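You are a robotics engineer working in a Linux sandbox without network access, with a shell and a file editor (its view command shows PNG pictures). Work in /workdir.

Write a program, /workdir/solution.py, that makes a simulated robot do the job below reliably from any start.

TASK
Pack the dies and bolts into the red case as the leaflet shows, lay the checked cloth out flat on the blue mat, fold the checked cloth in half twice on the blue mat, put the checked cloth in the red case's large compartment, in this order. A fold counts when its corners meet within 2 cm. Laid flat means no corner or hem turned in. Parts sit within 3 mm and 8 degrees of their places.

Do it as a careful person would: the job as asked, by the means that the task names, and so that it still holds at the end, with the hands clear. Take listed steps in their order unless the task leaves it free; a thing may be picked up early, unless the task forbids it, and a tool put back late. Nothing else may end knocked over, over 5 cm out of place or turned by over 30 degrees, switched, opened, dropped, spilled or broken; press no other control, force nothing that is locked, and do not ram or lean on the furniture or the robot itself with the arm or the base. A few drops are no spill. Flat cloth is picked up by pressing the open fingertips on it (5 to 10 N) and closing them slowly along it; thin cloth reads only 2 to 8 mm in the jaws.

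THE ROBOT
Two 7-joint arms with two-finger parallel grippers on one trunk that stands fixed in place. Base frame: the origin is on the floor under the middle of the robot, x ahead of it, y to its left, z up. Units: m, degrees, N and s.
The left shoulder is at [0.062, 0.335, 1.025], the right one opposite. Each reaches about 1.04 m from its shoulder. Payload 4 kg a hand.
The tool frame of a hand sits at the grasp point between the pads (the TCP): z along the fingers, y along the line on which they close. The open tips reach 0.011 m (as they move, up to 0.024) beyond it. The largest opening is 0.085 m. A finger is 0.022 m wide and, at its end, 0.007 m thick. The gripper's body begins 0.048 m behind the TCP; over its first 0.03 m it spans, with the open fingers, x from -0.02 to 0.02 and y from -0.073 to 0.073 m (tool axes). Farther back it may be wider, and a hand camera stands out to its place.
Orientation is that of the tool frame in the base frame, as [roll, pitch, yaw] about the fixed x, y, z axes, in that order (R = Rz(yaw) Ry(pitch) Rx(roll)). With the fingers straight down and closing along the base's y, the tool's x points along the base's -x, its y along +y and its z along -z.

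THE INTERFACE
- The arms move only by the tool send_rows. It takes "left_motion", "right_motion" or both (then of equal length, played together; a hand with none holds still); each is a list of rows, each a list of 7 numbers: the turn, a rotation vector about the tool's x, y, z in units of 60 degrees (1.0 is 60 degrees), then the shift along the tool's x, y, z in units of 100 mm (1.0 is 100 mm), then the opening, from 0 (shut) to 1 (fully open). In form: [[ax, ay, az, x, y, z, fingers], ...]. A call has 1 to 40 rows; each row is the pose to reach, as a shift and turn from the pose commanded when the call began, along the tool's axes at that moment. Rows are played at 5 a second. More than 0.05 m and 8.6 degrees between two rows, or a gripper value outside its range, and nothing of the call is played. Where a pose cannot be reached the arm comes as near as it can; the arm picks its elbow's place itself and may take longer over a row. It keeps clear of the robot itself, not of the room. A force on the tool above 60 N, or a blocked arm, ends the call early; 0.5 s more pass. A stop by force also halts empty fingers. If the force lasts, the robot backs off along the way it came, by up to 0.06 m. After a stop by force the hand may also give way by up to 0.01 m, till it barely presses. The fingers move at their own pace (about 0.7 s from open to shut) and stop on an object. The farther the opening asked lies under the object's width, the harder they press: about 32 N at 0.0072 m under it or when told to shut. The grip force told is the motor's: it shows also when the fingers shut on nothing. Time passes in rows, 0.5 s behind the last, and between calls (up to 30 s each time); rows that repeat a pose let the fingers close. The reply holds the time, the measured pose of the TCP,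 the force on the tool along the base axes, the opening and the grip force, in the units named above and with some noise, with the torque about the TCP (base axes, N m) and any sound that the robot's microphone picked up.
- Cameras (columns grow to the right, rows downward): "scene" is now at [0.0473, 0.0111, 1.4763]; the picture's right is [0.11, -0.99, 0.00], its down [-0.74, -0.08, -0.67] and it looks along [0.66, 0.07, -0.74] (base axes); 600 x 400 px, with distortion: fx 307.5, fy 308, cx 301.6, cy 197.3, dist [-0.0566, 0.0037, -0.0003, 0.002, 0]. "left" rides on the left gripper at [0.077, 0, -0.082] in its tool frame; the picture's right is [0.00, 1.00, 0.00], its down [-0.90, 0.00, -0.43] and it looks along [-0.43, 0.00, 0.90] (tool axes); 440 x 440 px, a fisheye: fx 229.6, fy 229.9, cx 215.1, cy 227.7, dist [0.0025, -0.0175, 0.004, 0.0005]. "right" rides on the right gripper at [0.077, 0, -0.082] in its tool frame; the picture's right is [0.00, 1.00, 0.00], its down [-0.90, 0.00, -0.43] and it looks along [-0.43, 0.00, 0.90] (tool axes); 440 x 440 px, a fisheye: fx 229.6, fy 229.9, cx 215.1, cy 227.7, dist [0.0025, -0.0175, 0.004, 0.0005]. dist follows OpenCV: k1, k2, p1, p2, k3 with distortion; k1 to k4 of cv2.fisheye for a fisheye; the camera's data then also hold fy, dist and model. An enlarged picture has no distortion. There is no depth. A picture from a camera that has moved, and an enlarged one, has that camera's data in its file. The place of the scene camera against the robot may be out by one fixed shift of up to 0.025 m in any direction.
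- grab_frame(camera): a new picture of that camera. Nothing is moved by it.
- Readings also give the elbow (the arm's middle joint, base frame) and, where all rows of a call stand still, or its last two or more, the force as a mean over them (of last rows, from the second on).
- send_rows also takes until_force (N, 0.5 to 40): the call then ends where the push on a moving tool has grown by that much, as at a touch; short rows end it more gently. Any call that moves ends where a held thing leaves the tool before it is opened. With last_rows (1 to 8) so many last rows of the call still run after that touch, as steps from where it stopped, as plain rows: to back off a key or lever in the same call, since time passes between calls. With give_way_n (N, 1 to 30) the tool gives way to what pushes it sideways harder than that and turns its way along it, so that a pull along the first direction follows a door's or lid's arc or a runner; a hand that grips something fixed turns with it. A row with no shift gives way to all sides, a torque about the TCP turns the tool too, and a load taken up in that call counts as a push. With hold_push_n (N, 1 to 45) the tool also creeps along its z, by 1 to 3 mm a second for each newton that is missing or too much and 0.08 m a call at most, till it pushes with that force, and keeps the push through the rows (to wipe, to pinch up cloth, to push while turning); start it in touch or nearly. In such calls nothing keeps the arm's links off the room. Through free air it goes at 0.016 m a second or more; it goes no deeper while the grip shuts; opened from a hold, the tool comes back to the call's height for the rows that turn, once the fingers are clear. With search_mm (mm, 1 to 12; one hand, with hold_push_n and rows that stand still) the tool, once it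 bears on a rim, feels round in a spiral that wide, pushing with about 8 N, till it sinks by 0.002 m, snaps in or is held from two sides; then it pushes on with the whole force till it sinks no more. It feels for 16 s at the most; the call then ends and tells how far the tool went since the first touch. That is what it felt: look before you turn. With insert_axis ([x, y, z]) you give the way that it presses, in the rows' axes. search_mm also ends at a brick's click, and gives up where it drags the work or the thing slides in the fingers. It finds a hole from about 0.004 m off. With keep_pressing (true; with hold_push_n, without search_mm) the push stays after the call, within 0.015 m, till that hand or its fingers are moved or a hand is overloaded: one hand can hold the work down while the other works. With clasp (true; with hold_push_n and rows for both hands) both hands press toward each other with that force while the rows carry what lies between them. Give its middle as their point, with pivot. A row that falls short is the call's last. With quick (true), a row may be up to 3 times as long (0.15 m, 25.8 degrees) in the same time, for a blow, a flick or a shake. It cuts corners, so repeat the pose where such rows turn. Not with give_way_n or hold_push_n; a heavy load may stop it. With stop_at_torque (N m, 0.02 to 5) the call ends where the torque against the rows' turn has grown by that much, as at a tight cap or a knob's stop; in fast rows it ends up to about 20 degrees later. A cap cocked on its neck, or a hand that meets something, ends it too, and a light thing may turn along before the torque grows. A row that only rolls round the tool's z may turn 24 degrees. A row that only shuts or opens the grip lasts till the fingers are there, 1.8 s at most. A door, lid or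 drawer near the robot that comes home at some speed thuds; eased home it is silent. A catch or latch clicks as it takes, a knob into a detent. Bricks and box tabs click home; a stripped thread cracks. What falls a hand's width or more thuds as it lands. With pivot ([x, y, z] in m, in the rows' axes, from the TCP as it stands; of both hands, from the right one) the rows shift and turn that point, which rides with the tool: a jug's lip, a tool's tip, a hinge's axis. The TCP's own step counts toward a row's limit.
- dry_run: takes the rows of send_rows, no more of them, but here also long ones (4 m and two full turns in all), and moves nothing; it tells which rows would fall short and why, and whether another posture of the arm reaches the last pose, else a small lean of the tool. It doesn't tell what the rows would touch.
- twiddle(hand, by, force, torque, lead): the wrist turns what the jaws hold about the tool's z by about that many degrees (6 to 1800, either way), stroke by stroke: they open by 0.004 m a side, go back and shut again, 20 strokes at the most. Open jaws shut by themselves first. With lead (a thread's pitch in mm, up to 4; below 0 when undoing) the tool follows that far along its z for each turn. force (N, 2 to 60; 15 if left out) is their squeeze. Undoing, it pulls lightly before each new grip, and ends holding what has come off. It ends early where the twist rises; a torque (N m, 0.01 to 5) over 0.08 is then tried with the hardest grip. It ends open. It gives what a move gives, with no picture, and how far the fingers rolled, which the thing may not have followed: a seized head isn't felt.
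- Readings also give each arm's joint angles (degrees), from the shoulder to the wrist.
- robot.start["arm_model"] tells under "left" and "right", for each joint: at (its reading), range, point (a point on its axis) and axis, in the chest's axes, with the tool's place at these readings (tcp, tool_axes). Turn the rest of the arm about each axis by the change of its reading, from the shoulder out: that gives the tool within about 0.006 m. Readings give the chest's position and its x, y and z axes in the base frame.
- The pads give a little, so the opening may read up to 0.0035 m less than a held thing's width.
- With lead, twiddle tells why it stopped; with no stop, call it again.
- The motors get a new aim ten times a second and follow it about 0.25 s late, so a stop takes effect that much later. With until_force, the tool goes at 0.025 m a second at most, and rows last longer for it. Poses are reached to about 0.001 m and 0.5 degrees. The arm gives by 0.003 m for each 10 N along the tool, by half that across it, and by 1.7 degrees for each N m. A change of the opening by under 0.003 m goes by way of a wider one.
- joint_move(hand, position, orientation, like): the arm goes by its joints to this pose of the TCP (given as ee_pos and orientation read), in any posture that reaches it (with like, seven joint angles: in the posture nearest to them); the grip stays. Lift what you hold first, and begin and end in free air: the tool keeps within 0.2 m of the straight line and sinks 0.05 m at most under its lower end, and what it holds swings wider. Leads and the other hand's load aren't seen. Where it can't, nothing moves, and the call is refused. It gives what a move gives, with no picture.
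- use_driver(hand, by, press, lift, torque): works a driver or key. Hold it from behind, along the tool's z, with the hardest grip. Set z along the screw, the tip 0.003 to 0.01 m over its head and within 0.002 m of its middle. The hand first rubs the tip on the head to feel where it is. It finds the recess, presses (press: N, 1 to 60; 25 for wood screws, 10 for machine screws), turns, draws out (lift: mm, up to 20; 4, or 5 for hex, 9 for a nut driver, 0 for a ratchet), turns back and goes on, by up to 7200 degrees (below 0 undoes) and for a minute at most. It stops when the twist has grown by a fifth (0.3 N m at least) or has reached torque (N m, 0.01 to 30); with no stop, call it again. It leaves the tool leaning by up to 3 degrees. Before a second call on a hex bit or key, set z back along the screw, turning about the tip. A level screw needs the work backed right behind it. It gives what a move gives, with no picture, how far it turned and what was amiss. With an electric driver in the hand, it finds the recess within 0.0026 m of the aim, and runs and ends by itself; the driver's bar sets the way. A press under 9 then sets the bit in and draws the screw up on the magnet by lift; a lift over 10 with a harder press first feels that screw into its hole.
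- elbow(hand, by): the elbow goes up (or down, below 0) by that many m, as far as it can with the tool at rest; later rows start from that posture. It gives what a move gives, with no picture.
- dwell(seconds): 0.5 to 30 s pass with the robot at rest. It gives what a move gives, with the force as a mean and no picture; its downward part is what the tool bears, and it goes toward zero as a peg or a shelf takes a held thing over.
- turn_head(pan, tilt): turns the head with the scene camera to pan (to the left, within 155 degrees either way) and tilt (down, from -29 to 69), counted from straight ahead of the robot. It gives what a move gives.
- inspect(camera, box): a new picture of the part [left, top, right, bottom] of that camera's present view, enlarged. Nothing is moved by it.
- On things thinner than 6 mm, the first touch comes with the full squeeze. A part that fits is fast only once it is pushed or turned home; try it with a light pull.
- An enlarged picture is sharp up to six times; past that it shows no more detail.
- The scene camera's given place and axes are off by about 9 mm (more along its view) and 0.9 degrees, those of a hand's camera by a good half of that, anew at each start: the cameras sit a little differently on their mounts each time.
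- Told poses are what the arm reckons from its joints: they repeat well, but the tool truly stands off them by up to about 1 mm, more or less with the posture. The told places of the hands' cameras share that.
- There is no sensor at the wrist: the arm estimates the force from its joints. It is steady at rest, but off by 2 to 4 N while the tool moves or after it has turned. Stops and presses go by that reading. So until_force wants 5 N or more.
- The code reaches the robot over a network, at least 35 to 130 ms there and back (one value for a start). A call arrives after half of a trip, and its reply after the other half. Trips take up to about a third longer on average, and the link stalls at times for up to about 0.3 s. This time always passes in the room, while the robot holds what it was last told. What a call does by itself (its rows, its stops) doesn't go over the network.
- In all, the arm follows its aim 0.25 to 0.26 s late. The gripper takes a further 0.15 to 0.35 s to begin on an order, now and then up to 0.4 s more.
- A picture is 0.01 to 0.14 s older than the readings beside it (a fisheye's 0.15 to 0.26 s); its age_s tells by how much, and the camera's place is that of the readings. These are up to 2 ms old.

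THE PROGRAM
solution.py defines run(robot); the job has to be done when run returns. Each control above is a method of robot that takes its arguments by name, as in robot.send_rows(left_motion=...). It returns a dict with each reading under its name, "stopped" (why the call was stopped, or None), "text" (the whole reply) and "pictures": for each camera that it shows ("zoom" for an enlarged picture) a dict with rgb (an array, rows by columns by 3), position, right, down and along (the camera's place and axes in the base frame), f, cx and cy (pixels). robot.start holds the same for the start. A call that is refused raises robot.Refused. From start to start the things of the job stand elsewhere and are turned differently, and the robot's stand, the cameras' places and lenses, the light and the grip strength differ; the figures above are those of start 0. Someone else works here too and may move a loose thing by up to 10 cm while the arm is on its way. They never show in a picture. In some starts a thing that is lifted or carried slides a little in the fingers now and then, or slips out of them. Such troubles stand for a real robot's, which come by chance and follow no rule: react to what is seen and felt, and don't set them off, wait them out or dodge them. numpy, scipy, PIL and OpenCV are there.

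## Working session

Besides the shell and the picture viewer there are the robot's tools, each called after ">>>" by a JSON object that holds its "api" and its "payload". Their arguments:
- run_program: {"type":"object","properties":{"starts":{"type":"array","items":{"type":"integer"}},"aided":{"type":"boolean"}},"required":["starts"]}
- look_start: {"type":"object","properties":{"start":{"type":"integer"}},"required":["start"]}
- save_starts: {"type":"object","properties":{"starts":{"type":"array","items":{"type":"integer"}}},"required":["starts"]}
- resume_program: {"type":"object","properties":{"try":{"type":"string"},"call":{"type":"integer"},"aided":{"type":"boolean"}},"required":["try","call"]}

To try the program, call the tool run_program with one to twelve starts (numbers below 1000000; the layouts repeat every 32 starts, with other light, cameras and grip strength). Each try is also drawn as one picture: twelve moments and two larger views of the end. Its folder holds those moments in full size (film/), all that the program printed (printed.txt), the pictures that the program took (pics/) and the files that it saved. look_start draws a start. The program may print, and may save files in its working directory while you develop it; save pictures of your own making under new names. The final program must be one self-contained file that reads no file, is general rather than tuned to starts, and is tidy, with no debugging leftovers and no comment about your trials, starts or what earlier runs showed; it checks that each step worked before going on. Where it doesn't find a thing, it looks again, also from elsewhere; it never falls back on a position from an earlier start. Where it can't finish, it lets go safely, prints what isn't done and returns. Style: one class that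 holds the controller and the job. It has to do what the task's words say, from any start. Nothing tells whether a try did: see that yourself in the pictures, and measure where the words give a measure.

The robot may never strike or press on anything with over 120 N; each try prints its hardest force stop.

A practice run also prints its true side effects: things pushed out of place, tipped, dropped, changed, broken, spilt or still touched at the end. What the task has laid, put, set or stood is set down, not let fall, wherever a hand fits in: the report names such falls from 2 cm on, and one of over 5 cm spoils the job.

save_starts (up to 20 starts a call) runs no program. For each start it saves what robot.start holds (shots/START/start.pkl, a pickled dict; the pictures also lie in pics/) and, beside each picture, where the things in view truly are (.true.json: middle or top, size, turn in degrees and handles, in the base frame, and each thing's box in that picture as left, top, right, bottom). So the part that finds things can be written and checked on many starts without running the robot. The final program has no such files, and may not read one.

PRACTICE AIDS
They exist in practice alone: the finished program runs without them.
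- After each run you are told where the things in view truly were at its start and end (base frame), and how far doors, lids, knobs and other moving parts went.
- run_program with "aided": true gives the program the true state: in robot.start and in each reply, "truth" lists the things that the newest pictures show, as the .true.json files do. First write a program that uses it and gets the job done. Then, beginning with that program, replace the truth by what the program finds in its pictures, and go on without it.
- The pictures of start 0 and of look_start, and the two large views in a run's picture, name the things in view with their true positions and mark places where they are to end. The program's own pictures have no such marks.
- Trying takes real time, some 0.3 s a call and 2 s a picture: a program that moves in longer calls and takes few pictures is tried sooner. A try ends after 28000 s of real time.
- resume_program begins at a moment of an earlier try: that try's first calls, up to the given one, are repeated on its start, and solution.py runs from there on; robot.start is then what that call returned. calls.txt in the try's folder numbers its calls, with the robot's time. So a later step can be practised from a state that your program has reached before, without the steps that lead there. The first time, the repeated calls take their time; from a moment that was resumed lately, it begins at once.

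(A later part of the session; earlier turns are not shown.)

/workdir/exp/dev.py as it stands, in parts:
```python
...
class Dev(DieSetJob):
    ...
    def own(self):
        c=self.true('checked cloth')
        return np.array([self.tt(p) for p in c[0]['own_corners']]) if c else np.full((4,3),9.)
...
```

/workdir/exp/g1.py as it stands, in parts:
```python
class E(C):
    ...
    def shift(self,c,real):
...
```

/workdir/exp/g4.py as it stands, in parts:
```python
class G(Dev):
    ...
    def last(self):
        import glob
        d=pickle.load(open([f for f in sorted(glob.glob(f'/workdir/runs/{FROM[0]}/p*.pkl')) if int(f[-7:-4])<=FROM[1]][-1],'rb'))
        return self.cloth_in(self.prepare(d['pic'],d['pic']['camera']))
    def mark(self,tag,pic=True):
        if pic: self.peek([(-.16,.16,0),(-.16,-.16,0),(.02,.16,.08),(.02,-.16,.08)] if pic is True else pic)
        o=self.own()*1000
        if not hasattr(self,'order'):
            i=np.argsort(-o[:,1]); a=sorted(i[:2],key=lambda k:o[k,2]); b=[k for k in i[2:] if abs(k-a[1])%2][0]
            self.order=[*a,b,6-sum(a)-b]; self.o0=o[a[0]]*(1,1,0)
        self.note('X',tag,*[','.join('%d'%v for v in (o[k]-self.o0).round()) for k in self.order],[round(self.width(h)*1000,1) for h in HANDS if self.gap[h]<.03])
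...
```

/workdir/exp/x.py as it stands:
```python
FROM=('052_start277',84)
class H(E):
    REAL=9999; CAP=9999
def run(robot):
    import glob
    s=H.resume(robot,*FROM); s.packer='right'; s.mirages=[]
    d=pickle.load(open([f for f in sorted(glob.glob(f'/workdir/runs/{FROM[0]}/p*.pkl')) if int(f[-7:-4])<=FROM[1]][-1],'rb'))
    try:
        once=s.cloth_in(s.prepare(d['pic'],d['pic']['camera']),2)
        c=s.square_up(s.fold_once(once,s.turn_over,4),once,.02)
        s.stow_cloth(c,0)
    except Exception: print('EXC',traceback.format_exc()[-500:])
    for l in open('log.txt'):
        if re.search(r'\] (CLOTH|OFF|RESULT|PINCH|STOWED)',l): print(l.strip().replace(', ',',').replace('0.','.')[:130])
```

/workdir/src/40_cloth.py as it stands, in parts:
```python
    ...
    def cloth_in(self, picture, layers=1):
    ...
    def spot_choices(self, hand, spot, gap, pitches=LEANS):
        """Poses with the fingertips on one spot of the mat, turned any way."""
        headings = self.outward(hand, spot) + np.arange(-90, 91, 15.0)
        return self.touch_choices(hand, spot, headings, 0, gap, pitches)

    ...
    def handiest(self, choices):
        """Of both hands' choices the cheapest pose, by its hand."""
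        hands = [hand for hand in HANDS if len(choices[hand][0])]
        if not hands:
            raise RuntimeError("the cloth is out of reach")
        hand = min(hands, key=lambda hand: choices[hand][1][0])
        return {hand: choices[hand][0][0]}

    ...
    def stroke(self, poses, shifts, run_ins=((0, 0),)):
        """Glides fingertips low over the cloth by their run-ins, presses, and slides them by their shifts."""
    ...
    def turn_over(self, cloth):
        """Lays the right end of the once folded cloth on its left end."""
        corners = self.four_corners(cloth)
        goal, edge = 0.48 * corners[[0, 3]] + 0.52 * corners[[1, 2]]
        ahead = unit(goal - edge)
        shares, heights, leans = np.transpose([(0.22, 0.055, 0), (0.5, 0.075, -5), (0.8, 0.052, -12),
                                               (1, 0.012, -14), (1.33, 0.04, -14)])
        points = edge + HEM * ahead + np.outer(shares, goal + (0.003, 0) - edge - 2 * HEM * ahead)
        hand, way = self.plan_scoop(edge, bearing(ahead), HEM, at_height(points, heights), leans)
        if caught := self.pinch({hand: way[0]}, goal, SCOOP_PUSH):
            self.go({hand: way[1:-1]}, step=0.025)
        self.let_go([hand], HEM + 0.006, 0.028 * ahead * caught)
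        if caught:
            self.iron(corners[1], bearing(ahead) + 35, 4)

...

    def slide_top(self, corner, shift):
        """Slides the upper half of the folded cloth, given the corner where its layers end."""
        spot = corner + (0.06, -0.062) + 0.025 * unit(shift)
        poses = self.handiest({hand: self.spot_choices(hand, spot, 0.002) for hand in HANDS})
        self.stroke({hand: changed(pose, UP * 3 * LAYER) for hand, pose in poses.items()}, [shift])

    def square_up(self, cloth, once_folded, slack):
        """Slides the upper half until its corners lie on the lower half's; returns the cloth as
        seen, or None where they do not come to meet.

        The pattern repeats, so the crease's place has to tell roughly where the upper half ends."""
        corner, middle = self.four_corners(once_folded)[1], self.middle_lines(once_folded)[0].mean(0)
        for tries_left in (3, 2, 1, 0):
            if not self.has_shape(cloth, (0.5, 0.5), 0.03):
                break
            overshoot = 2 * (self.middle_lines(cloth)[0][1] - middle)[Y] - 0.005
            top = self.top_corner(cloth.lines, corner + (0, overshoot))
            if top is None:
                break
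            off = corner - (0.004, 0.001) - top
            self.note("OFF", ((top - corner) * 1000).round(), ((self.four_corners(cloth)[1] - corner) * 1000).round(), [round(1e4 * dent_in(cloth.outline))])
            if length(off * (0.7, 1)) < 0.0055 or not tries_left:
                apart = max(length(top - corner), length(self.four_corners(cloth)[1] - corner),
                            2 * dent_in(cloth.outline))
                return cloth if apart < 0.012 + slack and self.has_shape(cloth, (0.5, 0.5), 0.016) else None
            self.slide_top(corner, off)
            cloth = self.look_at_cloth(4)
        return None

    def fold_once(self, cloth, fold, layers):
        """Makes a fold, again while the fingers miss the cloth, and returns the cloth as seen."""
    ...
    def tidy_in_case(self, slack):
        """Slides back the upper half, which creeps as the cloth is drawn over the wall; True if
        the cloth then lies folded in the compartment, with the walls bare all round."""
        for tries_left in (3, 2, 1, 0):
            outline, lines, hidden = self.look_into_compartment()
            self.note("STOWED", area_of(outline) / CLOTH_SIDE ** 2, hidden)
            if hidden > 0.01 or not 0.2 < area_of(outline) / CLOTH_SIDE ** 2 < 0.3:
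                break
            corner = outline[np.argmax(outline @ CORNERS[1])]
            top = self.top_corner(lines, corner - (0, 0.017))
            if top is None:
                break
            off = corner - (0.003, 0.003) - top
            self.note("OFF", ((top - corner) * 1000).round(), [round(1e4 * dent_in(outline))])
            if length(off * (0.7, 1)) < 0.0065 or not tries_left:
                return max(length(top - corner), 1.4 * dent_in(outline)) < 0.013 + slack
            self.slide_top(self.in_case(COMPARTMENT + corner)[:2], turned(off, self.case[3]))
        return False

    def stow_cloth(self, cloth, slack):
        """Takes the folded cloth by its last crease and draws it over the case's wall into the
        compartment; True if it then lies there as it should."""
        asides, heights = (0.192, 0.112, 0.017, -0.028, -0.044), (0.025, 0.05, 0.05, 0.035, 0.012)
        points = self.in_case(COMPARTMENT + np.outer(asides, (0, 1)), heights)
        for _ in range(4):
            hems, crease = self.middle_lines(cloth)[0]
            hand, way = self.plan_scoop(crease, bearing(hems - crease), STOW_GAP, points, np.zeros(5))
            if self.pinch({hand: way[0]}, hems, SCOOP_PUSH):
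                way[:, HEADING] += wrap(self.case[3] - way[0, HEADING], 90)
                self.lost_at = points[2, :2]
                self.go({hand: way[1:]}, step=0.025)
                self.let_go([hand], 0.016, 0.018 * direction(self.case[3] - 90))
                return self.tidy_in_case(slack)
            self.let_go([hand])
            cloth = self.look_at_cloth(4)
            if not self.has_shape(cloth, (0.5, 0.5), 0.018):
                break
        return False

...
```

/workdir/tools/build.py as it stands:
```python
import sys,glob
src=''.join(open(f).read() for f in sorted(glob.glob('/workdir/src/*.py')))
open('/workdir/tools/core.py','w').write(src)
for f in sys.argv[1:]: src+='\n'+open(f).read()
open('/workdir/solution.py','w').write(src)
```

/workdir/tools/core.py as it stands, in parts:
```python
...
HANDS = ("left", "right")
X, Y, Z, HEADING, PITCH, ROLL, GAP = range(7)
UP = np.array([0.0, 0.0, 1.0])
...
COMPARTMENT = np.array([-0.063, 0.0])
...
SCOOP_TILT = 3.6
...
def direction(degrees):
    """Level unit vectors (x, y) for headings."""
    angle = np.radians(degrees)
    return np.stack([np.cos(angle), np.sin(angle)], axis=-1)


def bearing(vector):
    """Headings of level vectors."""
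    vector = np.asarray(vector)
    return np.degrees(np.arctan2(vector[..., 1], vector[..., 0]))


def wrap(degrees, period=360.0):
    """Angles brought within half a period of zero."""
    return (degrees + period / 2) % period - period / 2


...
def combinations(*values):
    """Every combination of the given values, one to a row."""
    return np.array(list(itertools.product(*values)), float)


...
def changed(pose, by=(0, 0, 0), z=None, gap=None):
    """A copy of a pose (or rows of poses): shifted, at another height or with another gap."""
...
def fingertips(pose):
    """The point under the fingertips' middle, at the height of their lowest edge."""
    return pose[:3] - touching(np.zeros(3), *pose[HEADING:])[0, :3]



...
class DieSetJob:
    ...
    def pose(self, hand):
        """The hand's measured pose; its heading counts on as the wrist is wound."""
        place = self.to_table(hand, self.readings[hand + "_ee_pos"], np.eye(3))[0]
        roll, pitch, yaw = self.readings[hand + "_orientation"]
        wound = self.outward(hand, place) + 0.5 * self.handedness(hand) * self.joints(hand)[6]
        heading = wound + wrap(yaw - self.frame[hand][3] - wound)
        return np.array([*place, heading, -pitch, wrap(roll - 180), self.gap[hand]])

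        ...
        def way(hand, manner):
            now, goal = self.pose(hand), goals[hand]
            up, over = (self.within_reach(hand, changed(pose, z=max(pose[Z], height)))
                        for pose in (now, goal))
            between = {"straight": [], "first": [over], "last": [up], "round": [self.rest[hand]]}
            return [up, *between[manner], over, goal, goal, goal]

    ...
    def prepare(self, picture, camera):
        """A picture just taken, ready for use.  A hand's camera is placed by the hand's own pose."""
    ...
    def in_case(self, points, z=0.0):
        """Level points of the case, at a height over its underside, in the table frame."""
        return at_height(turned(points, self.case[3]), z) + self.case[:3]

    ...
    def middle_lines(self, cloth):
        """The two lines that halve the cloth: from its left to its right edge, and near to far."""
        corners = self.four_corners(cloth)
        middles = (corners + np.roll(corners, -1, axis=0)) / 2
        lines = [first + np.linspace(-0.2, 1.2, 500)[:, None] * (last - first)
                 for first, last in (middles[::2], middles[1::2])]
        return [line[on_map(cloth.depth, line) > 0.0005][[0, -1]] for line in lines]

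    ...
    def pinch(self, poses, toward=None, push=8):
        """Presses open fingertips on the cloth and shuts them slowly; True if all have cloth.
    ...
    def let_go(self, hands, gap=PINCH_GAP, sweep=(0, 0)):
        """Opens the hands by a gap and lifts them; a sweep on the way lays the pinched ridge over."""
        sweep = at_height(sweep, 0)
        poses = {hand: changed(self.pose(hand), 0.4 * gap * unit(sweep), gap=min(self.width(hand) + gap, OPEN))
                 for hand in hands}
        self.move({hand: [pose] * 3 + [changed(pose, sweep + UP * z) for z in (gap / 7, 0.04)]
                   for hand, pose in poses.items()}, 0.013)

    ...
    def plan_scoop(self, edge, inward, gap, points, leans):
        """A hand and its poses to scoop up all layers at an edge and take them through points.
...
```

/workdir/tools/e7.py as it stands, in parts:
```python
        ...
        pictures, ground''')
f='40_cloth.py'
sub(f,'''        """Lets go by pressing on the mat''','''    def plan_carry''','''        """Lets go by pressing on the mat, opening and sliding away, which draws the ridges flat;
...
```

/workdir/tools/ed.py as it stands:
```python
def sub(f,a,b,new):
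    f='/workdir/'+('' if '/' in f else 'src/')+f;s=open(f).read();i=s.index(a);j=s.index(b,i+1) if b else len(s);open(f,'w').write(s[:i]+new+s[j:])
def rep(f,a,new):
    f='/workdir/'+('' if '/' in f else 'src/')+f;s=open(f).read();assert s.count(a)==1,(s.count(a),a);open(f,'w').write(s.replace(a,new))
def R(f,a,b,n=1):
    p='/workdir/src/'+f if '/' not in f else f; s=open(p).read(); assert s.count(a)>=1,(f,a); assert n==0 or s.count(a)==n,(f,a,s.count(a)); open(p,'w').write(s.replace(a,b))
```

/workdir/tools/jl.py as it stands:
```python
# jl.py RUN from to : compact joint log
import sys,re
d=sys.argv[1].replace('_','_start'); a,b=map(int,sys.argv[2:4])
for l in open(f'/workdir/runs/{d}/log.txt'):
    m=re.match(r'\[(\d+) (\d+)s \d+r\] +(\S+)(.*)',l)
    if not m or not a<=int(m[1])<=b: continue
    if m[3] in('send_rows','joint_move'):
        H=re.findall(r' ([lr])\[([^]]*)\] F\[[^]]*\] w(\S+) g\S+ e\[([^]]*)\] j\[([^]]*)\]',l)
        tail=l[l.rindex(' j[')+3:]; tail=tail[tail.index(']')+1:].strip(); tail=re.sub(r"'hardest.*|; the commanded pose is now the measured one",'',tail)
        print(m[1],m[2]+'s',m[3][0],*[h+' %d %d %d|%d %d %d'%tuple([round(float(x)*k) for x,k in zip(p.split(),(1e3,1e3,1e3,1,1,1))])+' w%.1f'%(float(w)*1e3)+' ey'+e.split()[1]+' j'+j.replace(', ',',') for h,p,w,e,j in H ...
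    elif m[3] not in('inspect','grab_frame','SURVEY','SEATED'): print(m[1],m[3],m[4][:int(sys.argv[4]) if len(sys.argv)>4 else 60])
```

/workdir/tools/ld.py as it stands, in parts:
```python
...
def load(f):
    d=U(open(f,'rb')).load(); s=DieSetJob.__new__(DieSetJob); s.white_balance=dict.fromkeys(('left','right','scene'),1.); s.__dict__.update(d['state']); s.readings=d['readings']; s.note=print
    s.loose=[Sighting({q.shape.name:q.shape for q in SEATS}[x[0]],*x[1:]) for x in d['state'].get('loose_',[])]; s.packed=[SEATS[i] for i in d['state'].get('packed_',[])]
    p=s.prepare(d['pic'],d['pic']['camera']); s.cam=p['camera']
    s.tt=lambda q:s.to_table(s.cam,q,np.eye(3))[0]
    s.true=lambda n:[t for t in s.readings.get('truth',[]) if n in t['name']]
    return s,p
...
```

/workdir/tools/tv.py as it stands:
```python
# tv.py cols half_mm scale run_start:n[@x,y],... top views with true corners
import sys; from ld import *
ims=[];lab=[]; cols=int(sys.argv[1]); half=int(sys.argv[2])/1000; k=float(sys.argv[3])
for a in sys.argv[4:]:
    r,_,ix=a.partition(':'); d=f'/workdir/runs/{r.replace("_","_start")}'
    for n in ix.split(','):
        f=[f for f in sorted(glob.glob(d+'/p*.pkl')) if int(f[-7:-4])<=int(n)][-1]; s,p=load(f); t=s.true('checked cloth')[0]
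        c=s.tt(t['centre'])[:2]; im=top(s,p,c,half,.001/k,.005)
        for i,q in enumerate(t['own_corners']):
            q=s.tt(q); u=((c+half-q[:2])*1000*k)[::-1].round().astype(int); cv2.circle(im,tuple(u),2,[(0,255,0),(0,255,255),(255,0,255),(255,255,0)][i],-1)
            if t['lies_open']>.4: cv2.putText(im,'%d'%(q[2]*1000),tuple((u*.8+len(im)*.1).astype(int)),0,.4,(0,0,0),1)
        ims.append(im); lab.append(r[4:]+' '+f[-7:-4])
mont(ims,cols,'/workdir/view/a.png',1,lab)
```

>>> {"api": "resume_program", "payload": {"try": "052_start277", "call": 84, "aided": true}}

```text
start 277: the program ran to its end; ended at 316 s after 23 calls; force stops 0; side effects: none; picture: runs/066_start277/film.png
truly, at the start (base frame, m): small socket die middle [0.63, 0.111, 0.753], turned 96.0 degrees; small spigot die middle [0.51, 0.394, 0.751], turned 59.0 degrees; medium socket die middle [0.571, 0.432, 0.752], turned 113.0 degrees; medium spigot die middle [0.588, 0.328, 0.752], turned 51.0 degrees; large socket die middle [0.524, 0.322, 0.753], turned 66.0 degrees; large spigot die middle [0.665, 0.203, 0.755], turned 86.0 degrees; die bolt middle [0.579, 0.379, 0.761], turned 116.0 degrees; die bolt middle [0.639, 0.277, 0.761], turned 170.0 degrees; checked cloth middle [0.798, 0.32, 0.755], its own corners [[0.785, 0.407, 0.746], [0.848, 0.381, 0.741], [0.723, 0.222, 0.743], [0.742, 0.371, 0.741]], 27% lying open; blue mat top [0.697, 0.06, 0.742], turned -90.0 degrees; red case's large compartment top [0.629, -0.245, 0.744], turned -90.0 degrees
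truly, at the end (base frame, m): small socket die middle [0.656, 0.408, 0.753], turned 95.0 degrees; small spigot die middle [0.51, 0.394, 0.751], turned 59.0 degrees; medium socket die middle [0.571, 0.432, 0.752], turned 113.0 degrees; medium spigot die middle [0.588, 0.328, 0.752], turned 51.0 degrees; large socket die middle [0.524, 0.322, 0.753], turned 66.0 degrees; large spigot die middle [0.656, 0.337, 0.756], turned 86.0 degrees; die bolt middle [0.579, 0.379, 0.761], turned 116.0 degrees; die bolt middle [0.639, 0.277, 0.761], turned 170.0 degrees; checked cloth middle [0.627, -0.269, 0.75], its own corners [[0.569, -0.207, 0.745], [0.569, -0.208, 0.747], [0.562, -0.197, 0.752], [0.574, -0.231, 0.765]], 26% lying open; blue mat top [0.697, 0.06, 0.742], turned -90.0 degrees; red case's large compartment top [0.629, -0.245, 0.744], turned -90.0 degrees; red die case middle [0.692, -0.245, 0.752], turned -90.0 degrees
[3 269s 38r] PINCH True [.0029]
[11 284s 98r] CLOTH .0191 [[-.128,.134,.003],[-.129,.132,.003],[-.149,.141,.007],[-.147,.13,.024]] (.29,.764)
[11 284s 98r] OFF [-22.  14.] [-25.   2.] [136]
[16 293s 126r] CLOTH .0177 [[-.128,.133,.003],[-.129,.131,.004],[-.14,.139,.011],[-.133,.119,.024]] (.26,.764)
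[16 293s 127r] OFF [-11.  -.] [-1.   8.] [51]
[19 307s 184r] PINCH True [.004]
[23 316s 224r] CLOTH 0 [[-.128,-.267,.005],[-.128,-.268,.007],[-.135,-.257,.012],[-.123,-.291,.025]] (0,)
[23 316s 224r] STOWED .2527444424692444 .0
[23 316s 225r] RESULT False
```

```bash
cd /workdir/tools; python3 tv.py 3 105 1.9 066_277:11,16,23; python3 jl.py 066_277 1 23 100 | grep -v CLOTH | sed 's/ ey.\{3,6\} j[-0-9,]*//g' | cut -c1-150
```

```text
1 260s s l -66 -110 28|0 0 4 w52.4 r -314 -515 200|0 0 0 w85.1 
2 268s s l -64 -86 27|0 0 3 w3.5 
3 269s s l -66 -84 27|0 0 4 w2.9 
3 PINCH  True [0.0029]
4 272s s l -64 85 36|0 0 -14 w2.9 
5 274s s l -64 136 75|0 0 -14 w61.6 
5 IRON  4
6 277s s l -95 84 37|-10 0 0 w5.3 r -314 -514 200|0 0 0 w85.1 
7 278s s l -121 120 37|-10 0 0 w5.3 
8 280s s l -121 122 30|-10 0 0 w5.3 
9 281s s l -121 123 68|-10 0 0 w5.3 
10 284s s l -58 -7 265|7 11 0 w85.1 r -314 -515 200|0 0 0 w85.1 
11 SHAPE  (0.5, 0.5) 13.0 30.0
11 TOP  [-22.  -8.] [1.21 1.22 1.24 1.24]
11 OFF  [-22.  14.] [-25.   2.] [136]
12 287s s l -53 56 38|-21 12 0 w2.4 r -315 -515 200|0 0 0 w85.1 
13 290s s l -34 41 30|-21 12 0 w2.4 
14 290s s l -34 41 68|-21 12 0 w2.4 
15 293s s l -58 -5 266|7 12 0 w84.7 r -315 -515 200|0 0 0 w85.1 
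16 SHAPE  (0.5, 0.5) 6.5 30.0
16 TOP  [-11. -16.] [1.14 1.15 1.2  1.22]
16 OFF  [-11.  -0.] [-10.   8.] [51]
16 SHAPE  (0.5, 0.5) 6.5 16.0
16 STOW 
16 SCOOP  right 0 0 1 1
17 298s s l -316 277 201|0 0 0 w84.7 r -69 27 30|4 0 3 w44.0 
18 306s s r -65 48 28|3 0 4 w6.8 
19 307s s r -69 50 29|3 0 4 w4.0 
19 PINCH  True [0.004]
20 312s s r -67 -351 36|0 0 0 w4.0 
21 314s s r -66 -375 77|0 0 0 w20.0 
22 316s s l -314 278 200|0 0 0 w84.7 r -123 -301 202|-6 13 0 w85.1 
23 STOWED  0.2527444424692444 0.0
23 TOP  [ 5. -8.] [0.33 0.42 0.55 0.71]
23 RESULT  False
```

View /workdir/view/a.png

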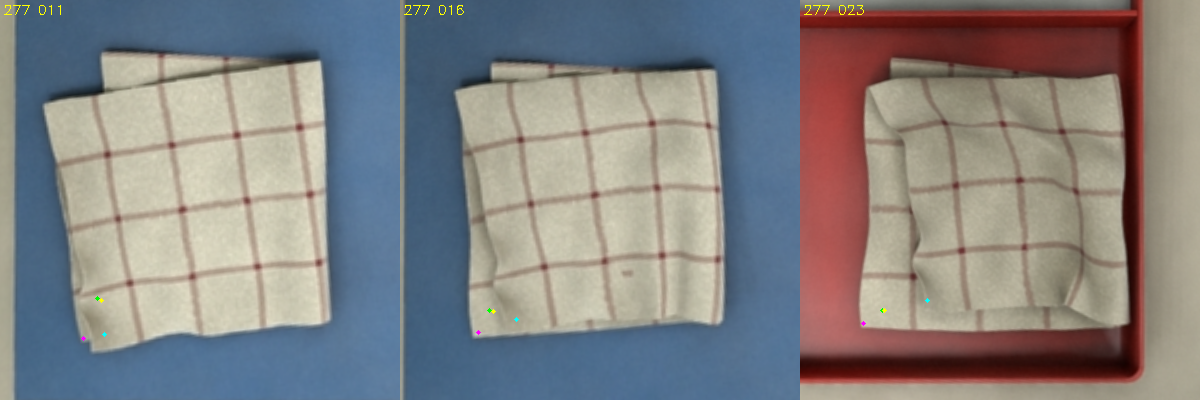

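```bash
cd /workdir/tools; python3 - <<'EOF'
from ed import *
sub('40_cloth.py','''    def slide_top(''','''        poses = self.handiest({hand: self.spot_choices(hand, spot, 0.002) for hand in HANDS})
        self.stroke({hand: changed(pose, UP * 3''','''    def slide_top(self, top, shift):
        """Slides the upper half of the folded cloth, given its corner.  Away from the robot it is
        drawn by its crease, or its top layer alone would give way."""
        spot = top + (0.117 if shift[X] > 0.003 else 0.055, -0.05)
''')
R('40_cloth.py','self.slide_top(corner, off)','self.slide_top(top, off * (0.8, 1))')
R('40_cloth.py','COMPARTMENT + corner)[:2], turned','COMPARTMENT + top)[:2], turned')
R('40_cloth.py','off = corner - (0.004, 0.001) - top','off = corner - (0.004, -0.001) - top')
R('40_cloth.py','''            off = corner - (0.003, 0.003) - top
''','''            off = np.minimum(corner - 0.003 - top, (0, 1))
''')
R('40_cloth.py','(0.192, 0.112, 0.017, -0.028, -0.044)','(0.192, 0.112, 0.017, -0.026, -0.041)')
R('40_cloth.py','goal + (0.003, 0) - edge','goal + (0.005, -0.002) - edge')
R('/workdir/exp/x.py','s.fold_once(once,s.turn_over,4)',"s.cloth_in(s.prepare(pickle.load(open('/workdir/runs/066_start277/p011.pkl','rb'))['pic'],'left'),4)")
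EOF
cd ..; python3 tools/build.py exp/dev.py exp/w1.py exp/x.py; tail -16 runs/066_start277/calls.txt | cut -c1-70 | head -6
```

```text
92 280.1 s send_rows
93 281.1 s send_rows
94 283.7 s send_rows
95 283.8 s inspect
96 287.4 s send_rows
97 289.6 s send_rows
```

>>> {"api": "resume_program", "payload": {"try": "066_start277", "call": 95, "aided": true}}

```text
start 277: the program ran to its end; ended at 359 s after 37 calls; force stops 0; side effects: none; picture: runs/067_start277/film.png
truly, at the start (base frame, m): small socket die middle [0.63, 0.111, 0.753], turned 96.0 degrees; small spigot die middle [0.51, 0.394, 0.751], turned 59.0 degrees; medium socket die middle [0.571, 0.432, 0.752], turned 113.0 degrees; medium spigot die middle [0.588, 0.328, 0.752], turned 51.0 degrees; large socket die middle [0.524, 0.322, 0.753], turned 66.0 degrees; large spigot die middle [0.665, 0.203, 0.755], turned 86.0 degrees; die bolt middle [0.579, 0.379, 0.761], turned 116.0 degrees; die bolt middle [0.639, 0.277, 0.761], turned 170.0 degrees; checked cloth middle [0.798, 0.32, 0.755], its own corners [[0.785, 0.407, 0.746], [0.848, 0.381, 0.741], [0.723, 0.222, 0.743], [0.742, 0.371, 0.741]], 27% lying open; blue mat top [0.697, 0.06, 0.742], turned -90.0 degrees; red case's large compartment top [0.629, -0.245, 0.744], turned -90.0 degrees
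truly, at the end (base frame, m): small socket die middle [0.656, 0.408, 0.753], turned 95.0 degrees; small spigot die middle [0.51, 0.394, 0.751], turned 59.0 degrees; medium socket die middle [0.571, 0.432, 0.752], turned 113.0 degrees; medium spigot die middle [0.588, 0.328, 0.752], turned 51.0 degrees; large socket die middle [0.524, 0.322, 0.753], turned 66.0 degrees; large spigot die middle [0.656, 0.337, 0.756], turned 86.0 degrees; die bolt middle [0.579, 0.379, 0.761], turned 116.0 degrees; die bolt middle [0.639, 0.277, 0.761], turned 170.0 degrees; checked cloth middle [0.63, -0.228, 0.749], its own corners [[0.574, -0.155, 0.746], [0.574, -0.162, 0.752], [0.577, -0.161, 0.753], [0.575, -0.181, 0.766]], 26% lying open; blue mat top [0.697, 0.06, 0.742], turned -90.0 degrees; red case's large compartment top [0.629, -0.245, 0.744], turned -90.0 degrees; red die case middle [0.692, -0.245, 0.752], turned -90.0 degrees
[0 284s 1r] OFF [-22.  13.] [-24.   4.] [136]
[5 294s 32r] CLOTH .0176 [[-.128,.134,.003],[-.129,.133,.004],[-.131,.146,.008],[-.127,.136,.023]] (.27,.763)
[5 294s 33r] OFF [-3. 18.] [-2. 15.] [33]
[10 303s 64r] CLOTH .0174 [[-.128,.134,.003],[-.128,.131,.007],[-.13,.137,.011],[-.128,.122,.022]] (.26,.762)
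[10 303s 65r] OFF [-4.  7.] [-1.  7.] [50]
[15 312s 89r] CLOTH .0175 [[-.128,.134,.003],[-.128,.131,.007],[-.13,.137,.011],[-.129,.119,.022]] (.26,.762)
[15 312s 90r] OFF [-5.  5.] [-1.  7.] [49]
[18 326s 171r] PINCH True [.0033]
[22 334s 215r] CLOTH 0 [[-.129,-.251,.007],[-.129,-.259,.011],[-.127,-.259,.013],[-.126,-.281,.025]] (0,)
[22 334s 215r] STOWED .25519014882830493 .0
[22 334s 216r] OFF [ -4. -18.] [23]
[27 343s 238r] CLOTH 0 [[-.127,-.236,.007],[-.127,-.244,.011],[-.125,-.244,.013],[-.125,-.266,.025]] (0,)
[27 343s 238r] STOWED .2546329906888997 .0
[27 343s 238r] OFF [ -6. -18.] [24]
[32 351s 261r] CLOTH 0 [[-.124,-.22,.007],[-.124,-.228,.011],[-.122,-.228,.013],[-.123,-.25,.025]] (0,)
[32 351s 261r] STOWED .25397689287017194 .0
[32 351s 261r] OFF [ -5. -16.] [20]
[37 359s 282r] CLOTH 0 [[-.123,-.215,.006],[-.123,-.222,.012],[-.12,-.221,.013],[-.122,-.241,.026]] (0,)
[37 359s 282r] STOWED .24939227290982013 .0
[37 359s 282r] OFF [-3. -9.] [32]
[37 359s 282r] RESULT True
```

```bash
cd /workdir/tools; for a in "059_277 19 27" "060_277 11 17" "067_277 16 20" "065_481 328 333" "065_499 400 405" "065_490 587 592"; do python3 jl.py $a 20 | grep " s " | sed 's/ ey.\{3,6\} j[-0-9,]*//g; s/ s l.* r / r /' | tr '\n' ';'; echo; done
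cat > ../exp/y.py <<'EOF'
FROM=('067_start277',15)
B=[(-.16,.16,0),(-.16,-.41,0),(.02,.16,.1),(.02,-.41,.1)]
def st(s,cloth,gap=.044,tilt=3.6,push=14,asides=(0.192, 0.112, 0.017, -0.026, -0.041),heights=(0.025, 0.05, 0.05, 0.035, 0.012),cuts=(),rel=(.016,.018),leans=0):
    global SCOOP_TILT; SCOOP_TILT=tilt
    points = s.in_case(COMPARTMENT + np.outer(asides, (0, 1)), heights)
    hems, crease = s.middle_lines(cloth)[0]
    hand, way = s.plan_scoop(crease, bearing(hems - crease), gap, points, np.ones(len(points))*leans)
    box=lambda:fingertips(s.pose(hand))*(1,1,.5)+combinations((-.08,.08),(-.04,.13),(-.02,.04))
    s.pinch({hand: way[0]}, hems, push); s.mark('lift',box())
    way[:, HEADING] += wrap(s.case[3] - way[0, HEADING], 90)
    for w in np.split(way[1:],cuts): s.go({hand: w}, step=0.025); s.mark('go',box())
    s.let_go([hand], rel[0], rel[1] * direction(s.case[3] - 90)); s.mark('let',box())
def go(s,k):
    cloth=s.last(); o=s.own()*1000; s.order=list(np.argsort(o[:,2])); s.o0=o[s.order[0]]*(1,1,0); s.mark('start',0); s.packer='right'
    st(s,cloth,**V[k])
V=[dict(cuts=(2,3)),dict(asides=(.35,.37,.38,.2,.06,.055,.02,-.033),heights=(.06,.1,.14,.15,.15,.105,.06,.012),cuts=(3,5))]
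EOF
cd ..; echo 0 > K; python3 tools/build.py exp/dev.py exp/g4.py exp/y.py
```

```text
20 296s r -72 29 28|2 0 2 w44.4 ;21 299s s r -66 49 28|1 0 3 w3.5 ;22 300s s r -71 51 29|1 0 3 w3.5 ;24 305s s r -67 -351 37|0 0 0 w3.5 ;26 307s s r -67 -371 78|0 0 0 w19.6 ;
12 285s r -73 32 29|5 0 4 w44.4 ;13 292s s r -67 53 27|5 1 4 w2.9 ;14 293s s r -71 54 29|5 0 3 w2.9 ;15 298s s r -67 -350 35|0 0 0 w2.9 ;16 300s s r -66 -371 74|0 0 0 w18.7 ;17 302s r -122 -301 203|-6 13 0 w85.1 ;
16 317s r -72 21 31|-2 0 4 w44.0 ;17 324s s r -64 41 28|-2 0 4 w4.0 ;18 326s s r -68 42 28|-2 0 3 w3.3 ;19 330s s r -68 -347 34|0 0 0 w3.3 ;20 332s s r -67 -371 74|0 0 0 w19.1 ;
329 716s r -570 -419 200|0 0 0 w84.9 ;330 719s s l -55 35 27|3 0 4 w10.9 ;331 720s s l -56 36 33|3 0 4 w9.6 ;332 725s s l -68 -350 36|0 0 0 w9.6 ;333 727s s l -68 -374 76|0 0 0 w25.7 ;
401 861s r -72 14 31|-4 0 4 w44.0 ;402 864s s r -64 36 29|-4 1 4 w9.2 ;403 865s s r -69 37 29|-4 0 3 w8.5 ;404 869s s r -66 -350 34|0 0 0 w8.1 ;405 871s s r -66 -375 74|0 0 0 w24.1 ;
588 1357s r -71 17 30|-2 0 4 w44.8 ;589 1361s s r -65 40 28|-2 0 4 w10.9 ;590 1362s s r -69 41 28|-2 0 3 w10.4 ;591 1366s s r -67 -351 33|0 0 0 w10.4 ;592 1368s s r -67 -375 74|0 0 0 w26.3 ;
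```

>>> {"api": "resume_program", "payload": {"try": "067_start277", "call": 110, "aided": true}}

```text
start 277: the program ran to its end; ended at 321 s after 3 calls; force stops 0; side effects: dc cloth is still touched; picture: runs/068_start277/film.png
truly, at the start (base frame, m): small socket die middle [0.63, 0.111, 0.753], turned 96.0 degrees; small spigot die middle [0.51, 0.394, 0.751], turned 59.0 degrees; medium socket die middle [0.571, 0.432, 0.752], turned 113.0 degrees; medium spigot die middle [0.588, 0.328, 0.752], turned 51.0 degrees; large socket die middle [0.524, 0.322, 0.753], turned 66.0 degrees; large spigot die middle [0.665, 0.203, 0.755], turned 86.0 degrees; die bolt middle [0.579, 0.379, 0.761], turned 116.0 degrees; die bolt middle [0.639, 0.277, 0.761], turned 170.0 degrees; checked cloth middle [0.798, 0.32, 0.755], its own corners [[0.785, 0.407, 0.746], [0.848, 0.381, 0.741], [0.723, 0.222, 0.743], [0.742, 0.371, 0.741]], 27% lying open; blue mat top [0.697, 0.06, 0.742], turned -90.0 degrees; red case's large compartment top [0.629, -0.245, 0.744], turned -90.0 degrees
truly, at the end (base frame, m): small socket die middle [0.656, 0.408, 0.753], turned 95.0 degrees; small spigot die middle [0.51, 0.394, 0.751], turned 59.0 degrees; medium socket die middle [0.571, 0.432, 0.752], turned 113.0 degrees; medium spigot die middle [0.588, 0.328, 0.752], turned 51.0 degrees; large socket die middle [0.524, 0.322, 0.753], turned 66.0 degrees; large spigot die middle [0.656, 0.337, 0.756], turned 86.0 degrees; die bolt middle [0.579, 0.379, 0.761], turned 116.0 degrees; die bolt middle [0.639, 0.277, 0.761], turned 170.0 degrees; checked cloth middle [0.626, 0.136, 0.748], its own corners [[0.569, 0.194, 0.743], [0.569, 0.193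, 0.747], [0.568, 0.199, 0.751], [0.569, 0.183, 0.763]], 21% lying open; blue mat top [0.697, 0.06, 0.742], turned -90.0 degrees; red case's large compartment top [0.629, -0.245, 0.744], turned -90.0 degrees; red die case middle [0.692, -0.245, 0.752], turned -90.0 degrees; leaflet middle [1.044, 0.135, 0.873], turned -91.0 degrees
EXC                   ~~~~~~^^^^^^^^^^^^^^
  File "solution.py", line 2295, in mark
    if pic: self.peek([(-.16,.16,0),(-.16,-.16,0),(.02,.16,.08),(.02,-.16,.08)] if pic is True else pic)
       ^^^
ValueError: The truth value of an array with more than one element is ambiguous. Use a.any() or a.all()

[0 312s 0r] X start 0,0,3 0,-3,7 -2,3,11 -1,-15,22 []
```

>>> {"api": "resume_program", "payload": {"try": "067_start277", "call": 110, "aided": true}}

```text
start 277: the program ran to its end; ended at 324 s after 3 calls; force stops 0; side effects: dc cloth is still touched; picture: runs/069_start277/film.png
truly, at the start (base frame, m): small socket die middle [0.63, 0.111, 0.753], turned 96.0 degrees; small spigot die middle [0.51, 0.394, 0.751], turned 59.0 degrees; medium socket die middle [0.571, 0.432, 0.752], turned 113.0 degrees; medium spigot die middle [0.588, 0.328, 0.752], turned 51.0 degrees; large socket die middle [0.524, 0.322, 0.753], turned 66.0 degrees; large spigot die middle [0.665, 0.203, 0.755], turned 86.0 degrees; die bolt middle [0.579, 0.379, 0.761], turned 116.0 degrees; die bolt middle [0.639, 0.277, 0.761], turned 170.0 degrees; checked cloth middle [0.798, 0.32, 0.755], its own corners [[0.785, 0.407, 0.746], [0.848, 0.381, 0.741], [0.723, 0.222, 0.743], [0.742, 0.371, 0.741]], 27% lying open; blue mat top [0.697, 0.06, 0.742], turned -90.0 degrees; red case's large compartment top [0.629, -0.245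, 0.744], turned -90.0 degrees
truly, at the end (base frame, m): small socket die middle [0.656, 0.408, 0.753], turned 95.0 degrees; small spigot die middle [0.51, 0.394, 0.751], turned 59.0 degrees; medium socket die middle [0.571, 0.432, 0.752], turned 113.0 degrees; medium spigot die middle [0.588, 0.328, 0.752], turned 51.0 degrees; large socket die middle [0.524, 0.322, 0.753], turned 66.0 degrees; large spigot die middle [0.656, 0.337, 0.756], turned 86.0 degrees; die bolt middle [0.579, 0.379, 0.761], turned 116.0 degrees; die bolt middle [0.639, 0.277, 0.761], turned 170.0 degrees; checked cloth middle [0.626, 0.138, 0.749], its own corners [[0.565, 0.191, 0.743], [0.565, 0.19, 0.746], [0.562, 0.196, 0.751], [0.564, 0.184, 0.76]], 21% lying open; blue mat top [0.697, 0.06, 0.742], turned -90.0 degrees; red case's large compartment top [0.629, -0.245, 0.744], turned -90.0 degrees; red die case middle [0.692, -0.245, 0.752], turned -90.0 degrees; leaflet middle [1.044, 0.135, 0.873], turned -91.0 degrees
EXC                   ~~~~~~^^^^^^^^^^^^^^
  File "solution.py", line 2295, in mark
    if pic: self.peek([(-.16,.16,0),(-.16,-.16,0),(.02,.16,.08),(.02,-.16,.08)] if pic is True else pic)
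       ^^^
ValueError: The truth value of an array with more than one element is ambiguous. Use a.any() or a.all()

[0 312s 0r] X start 0,0,3 0,-3,7 -2,3,11 -1,-15,22 []
```

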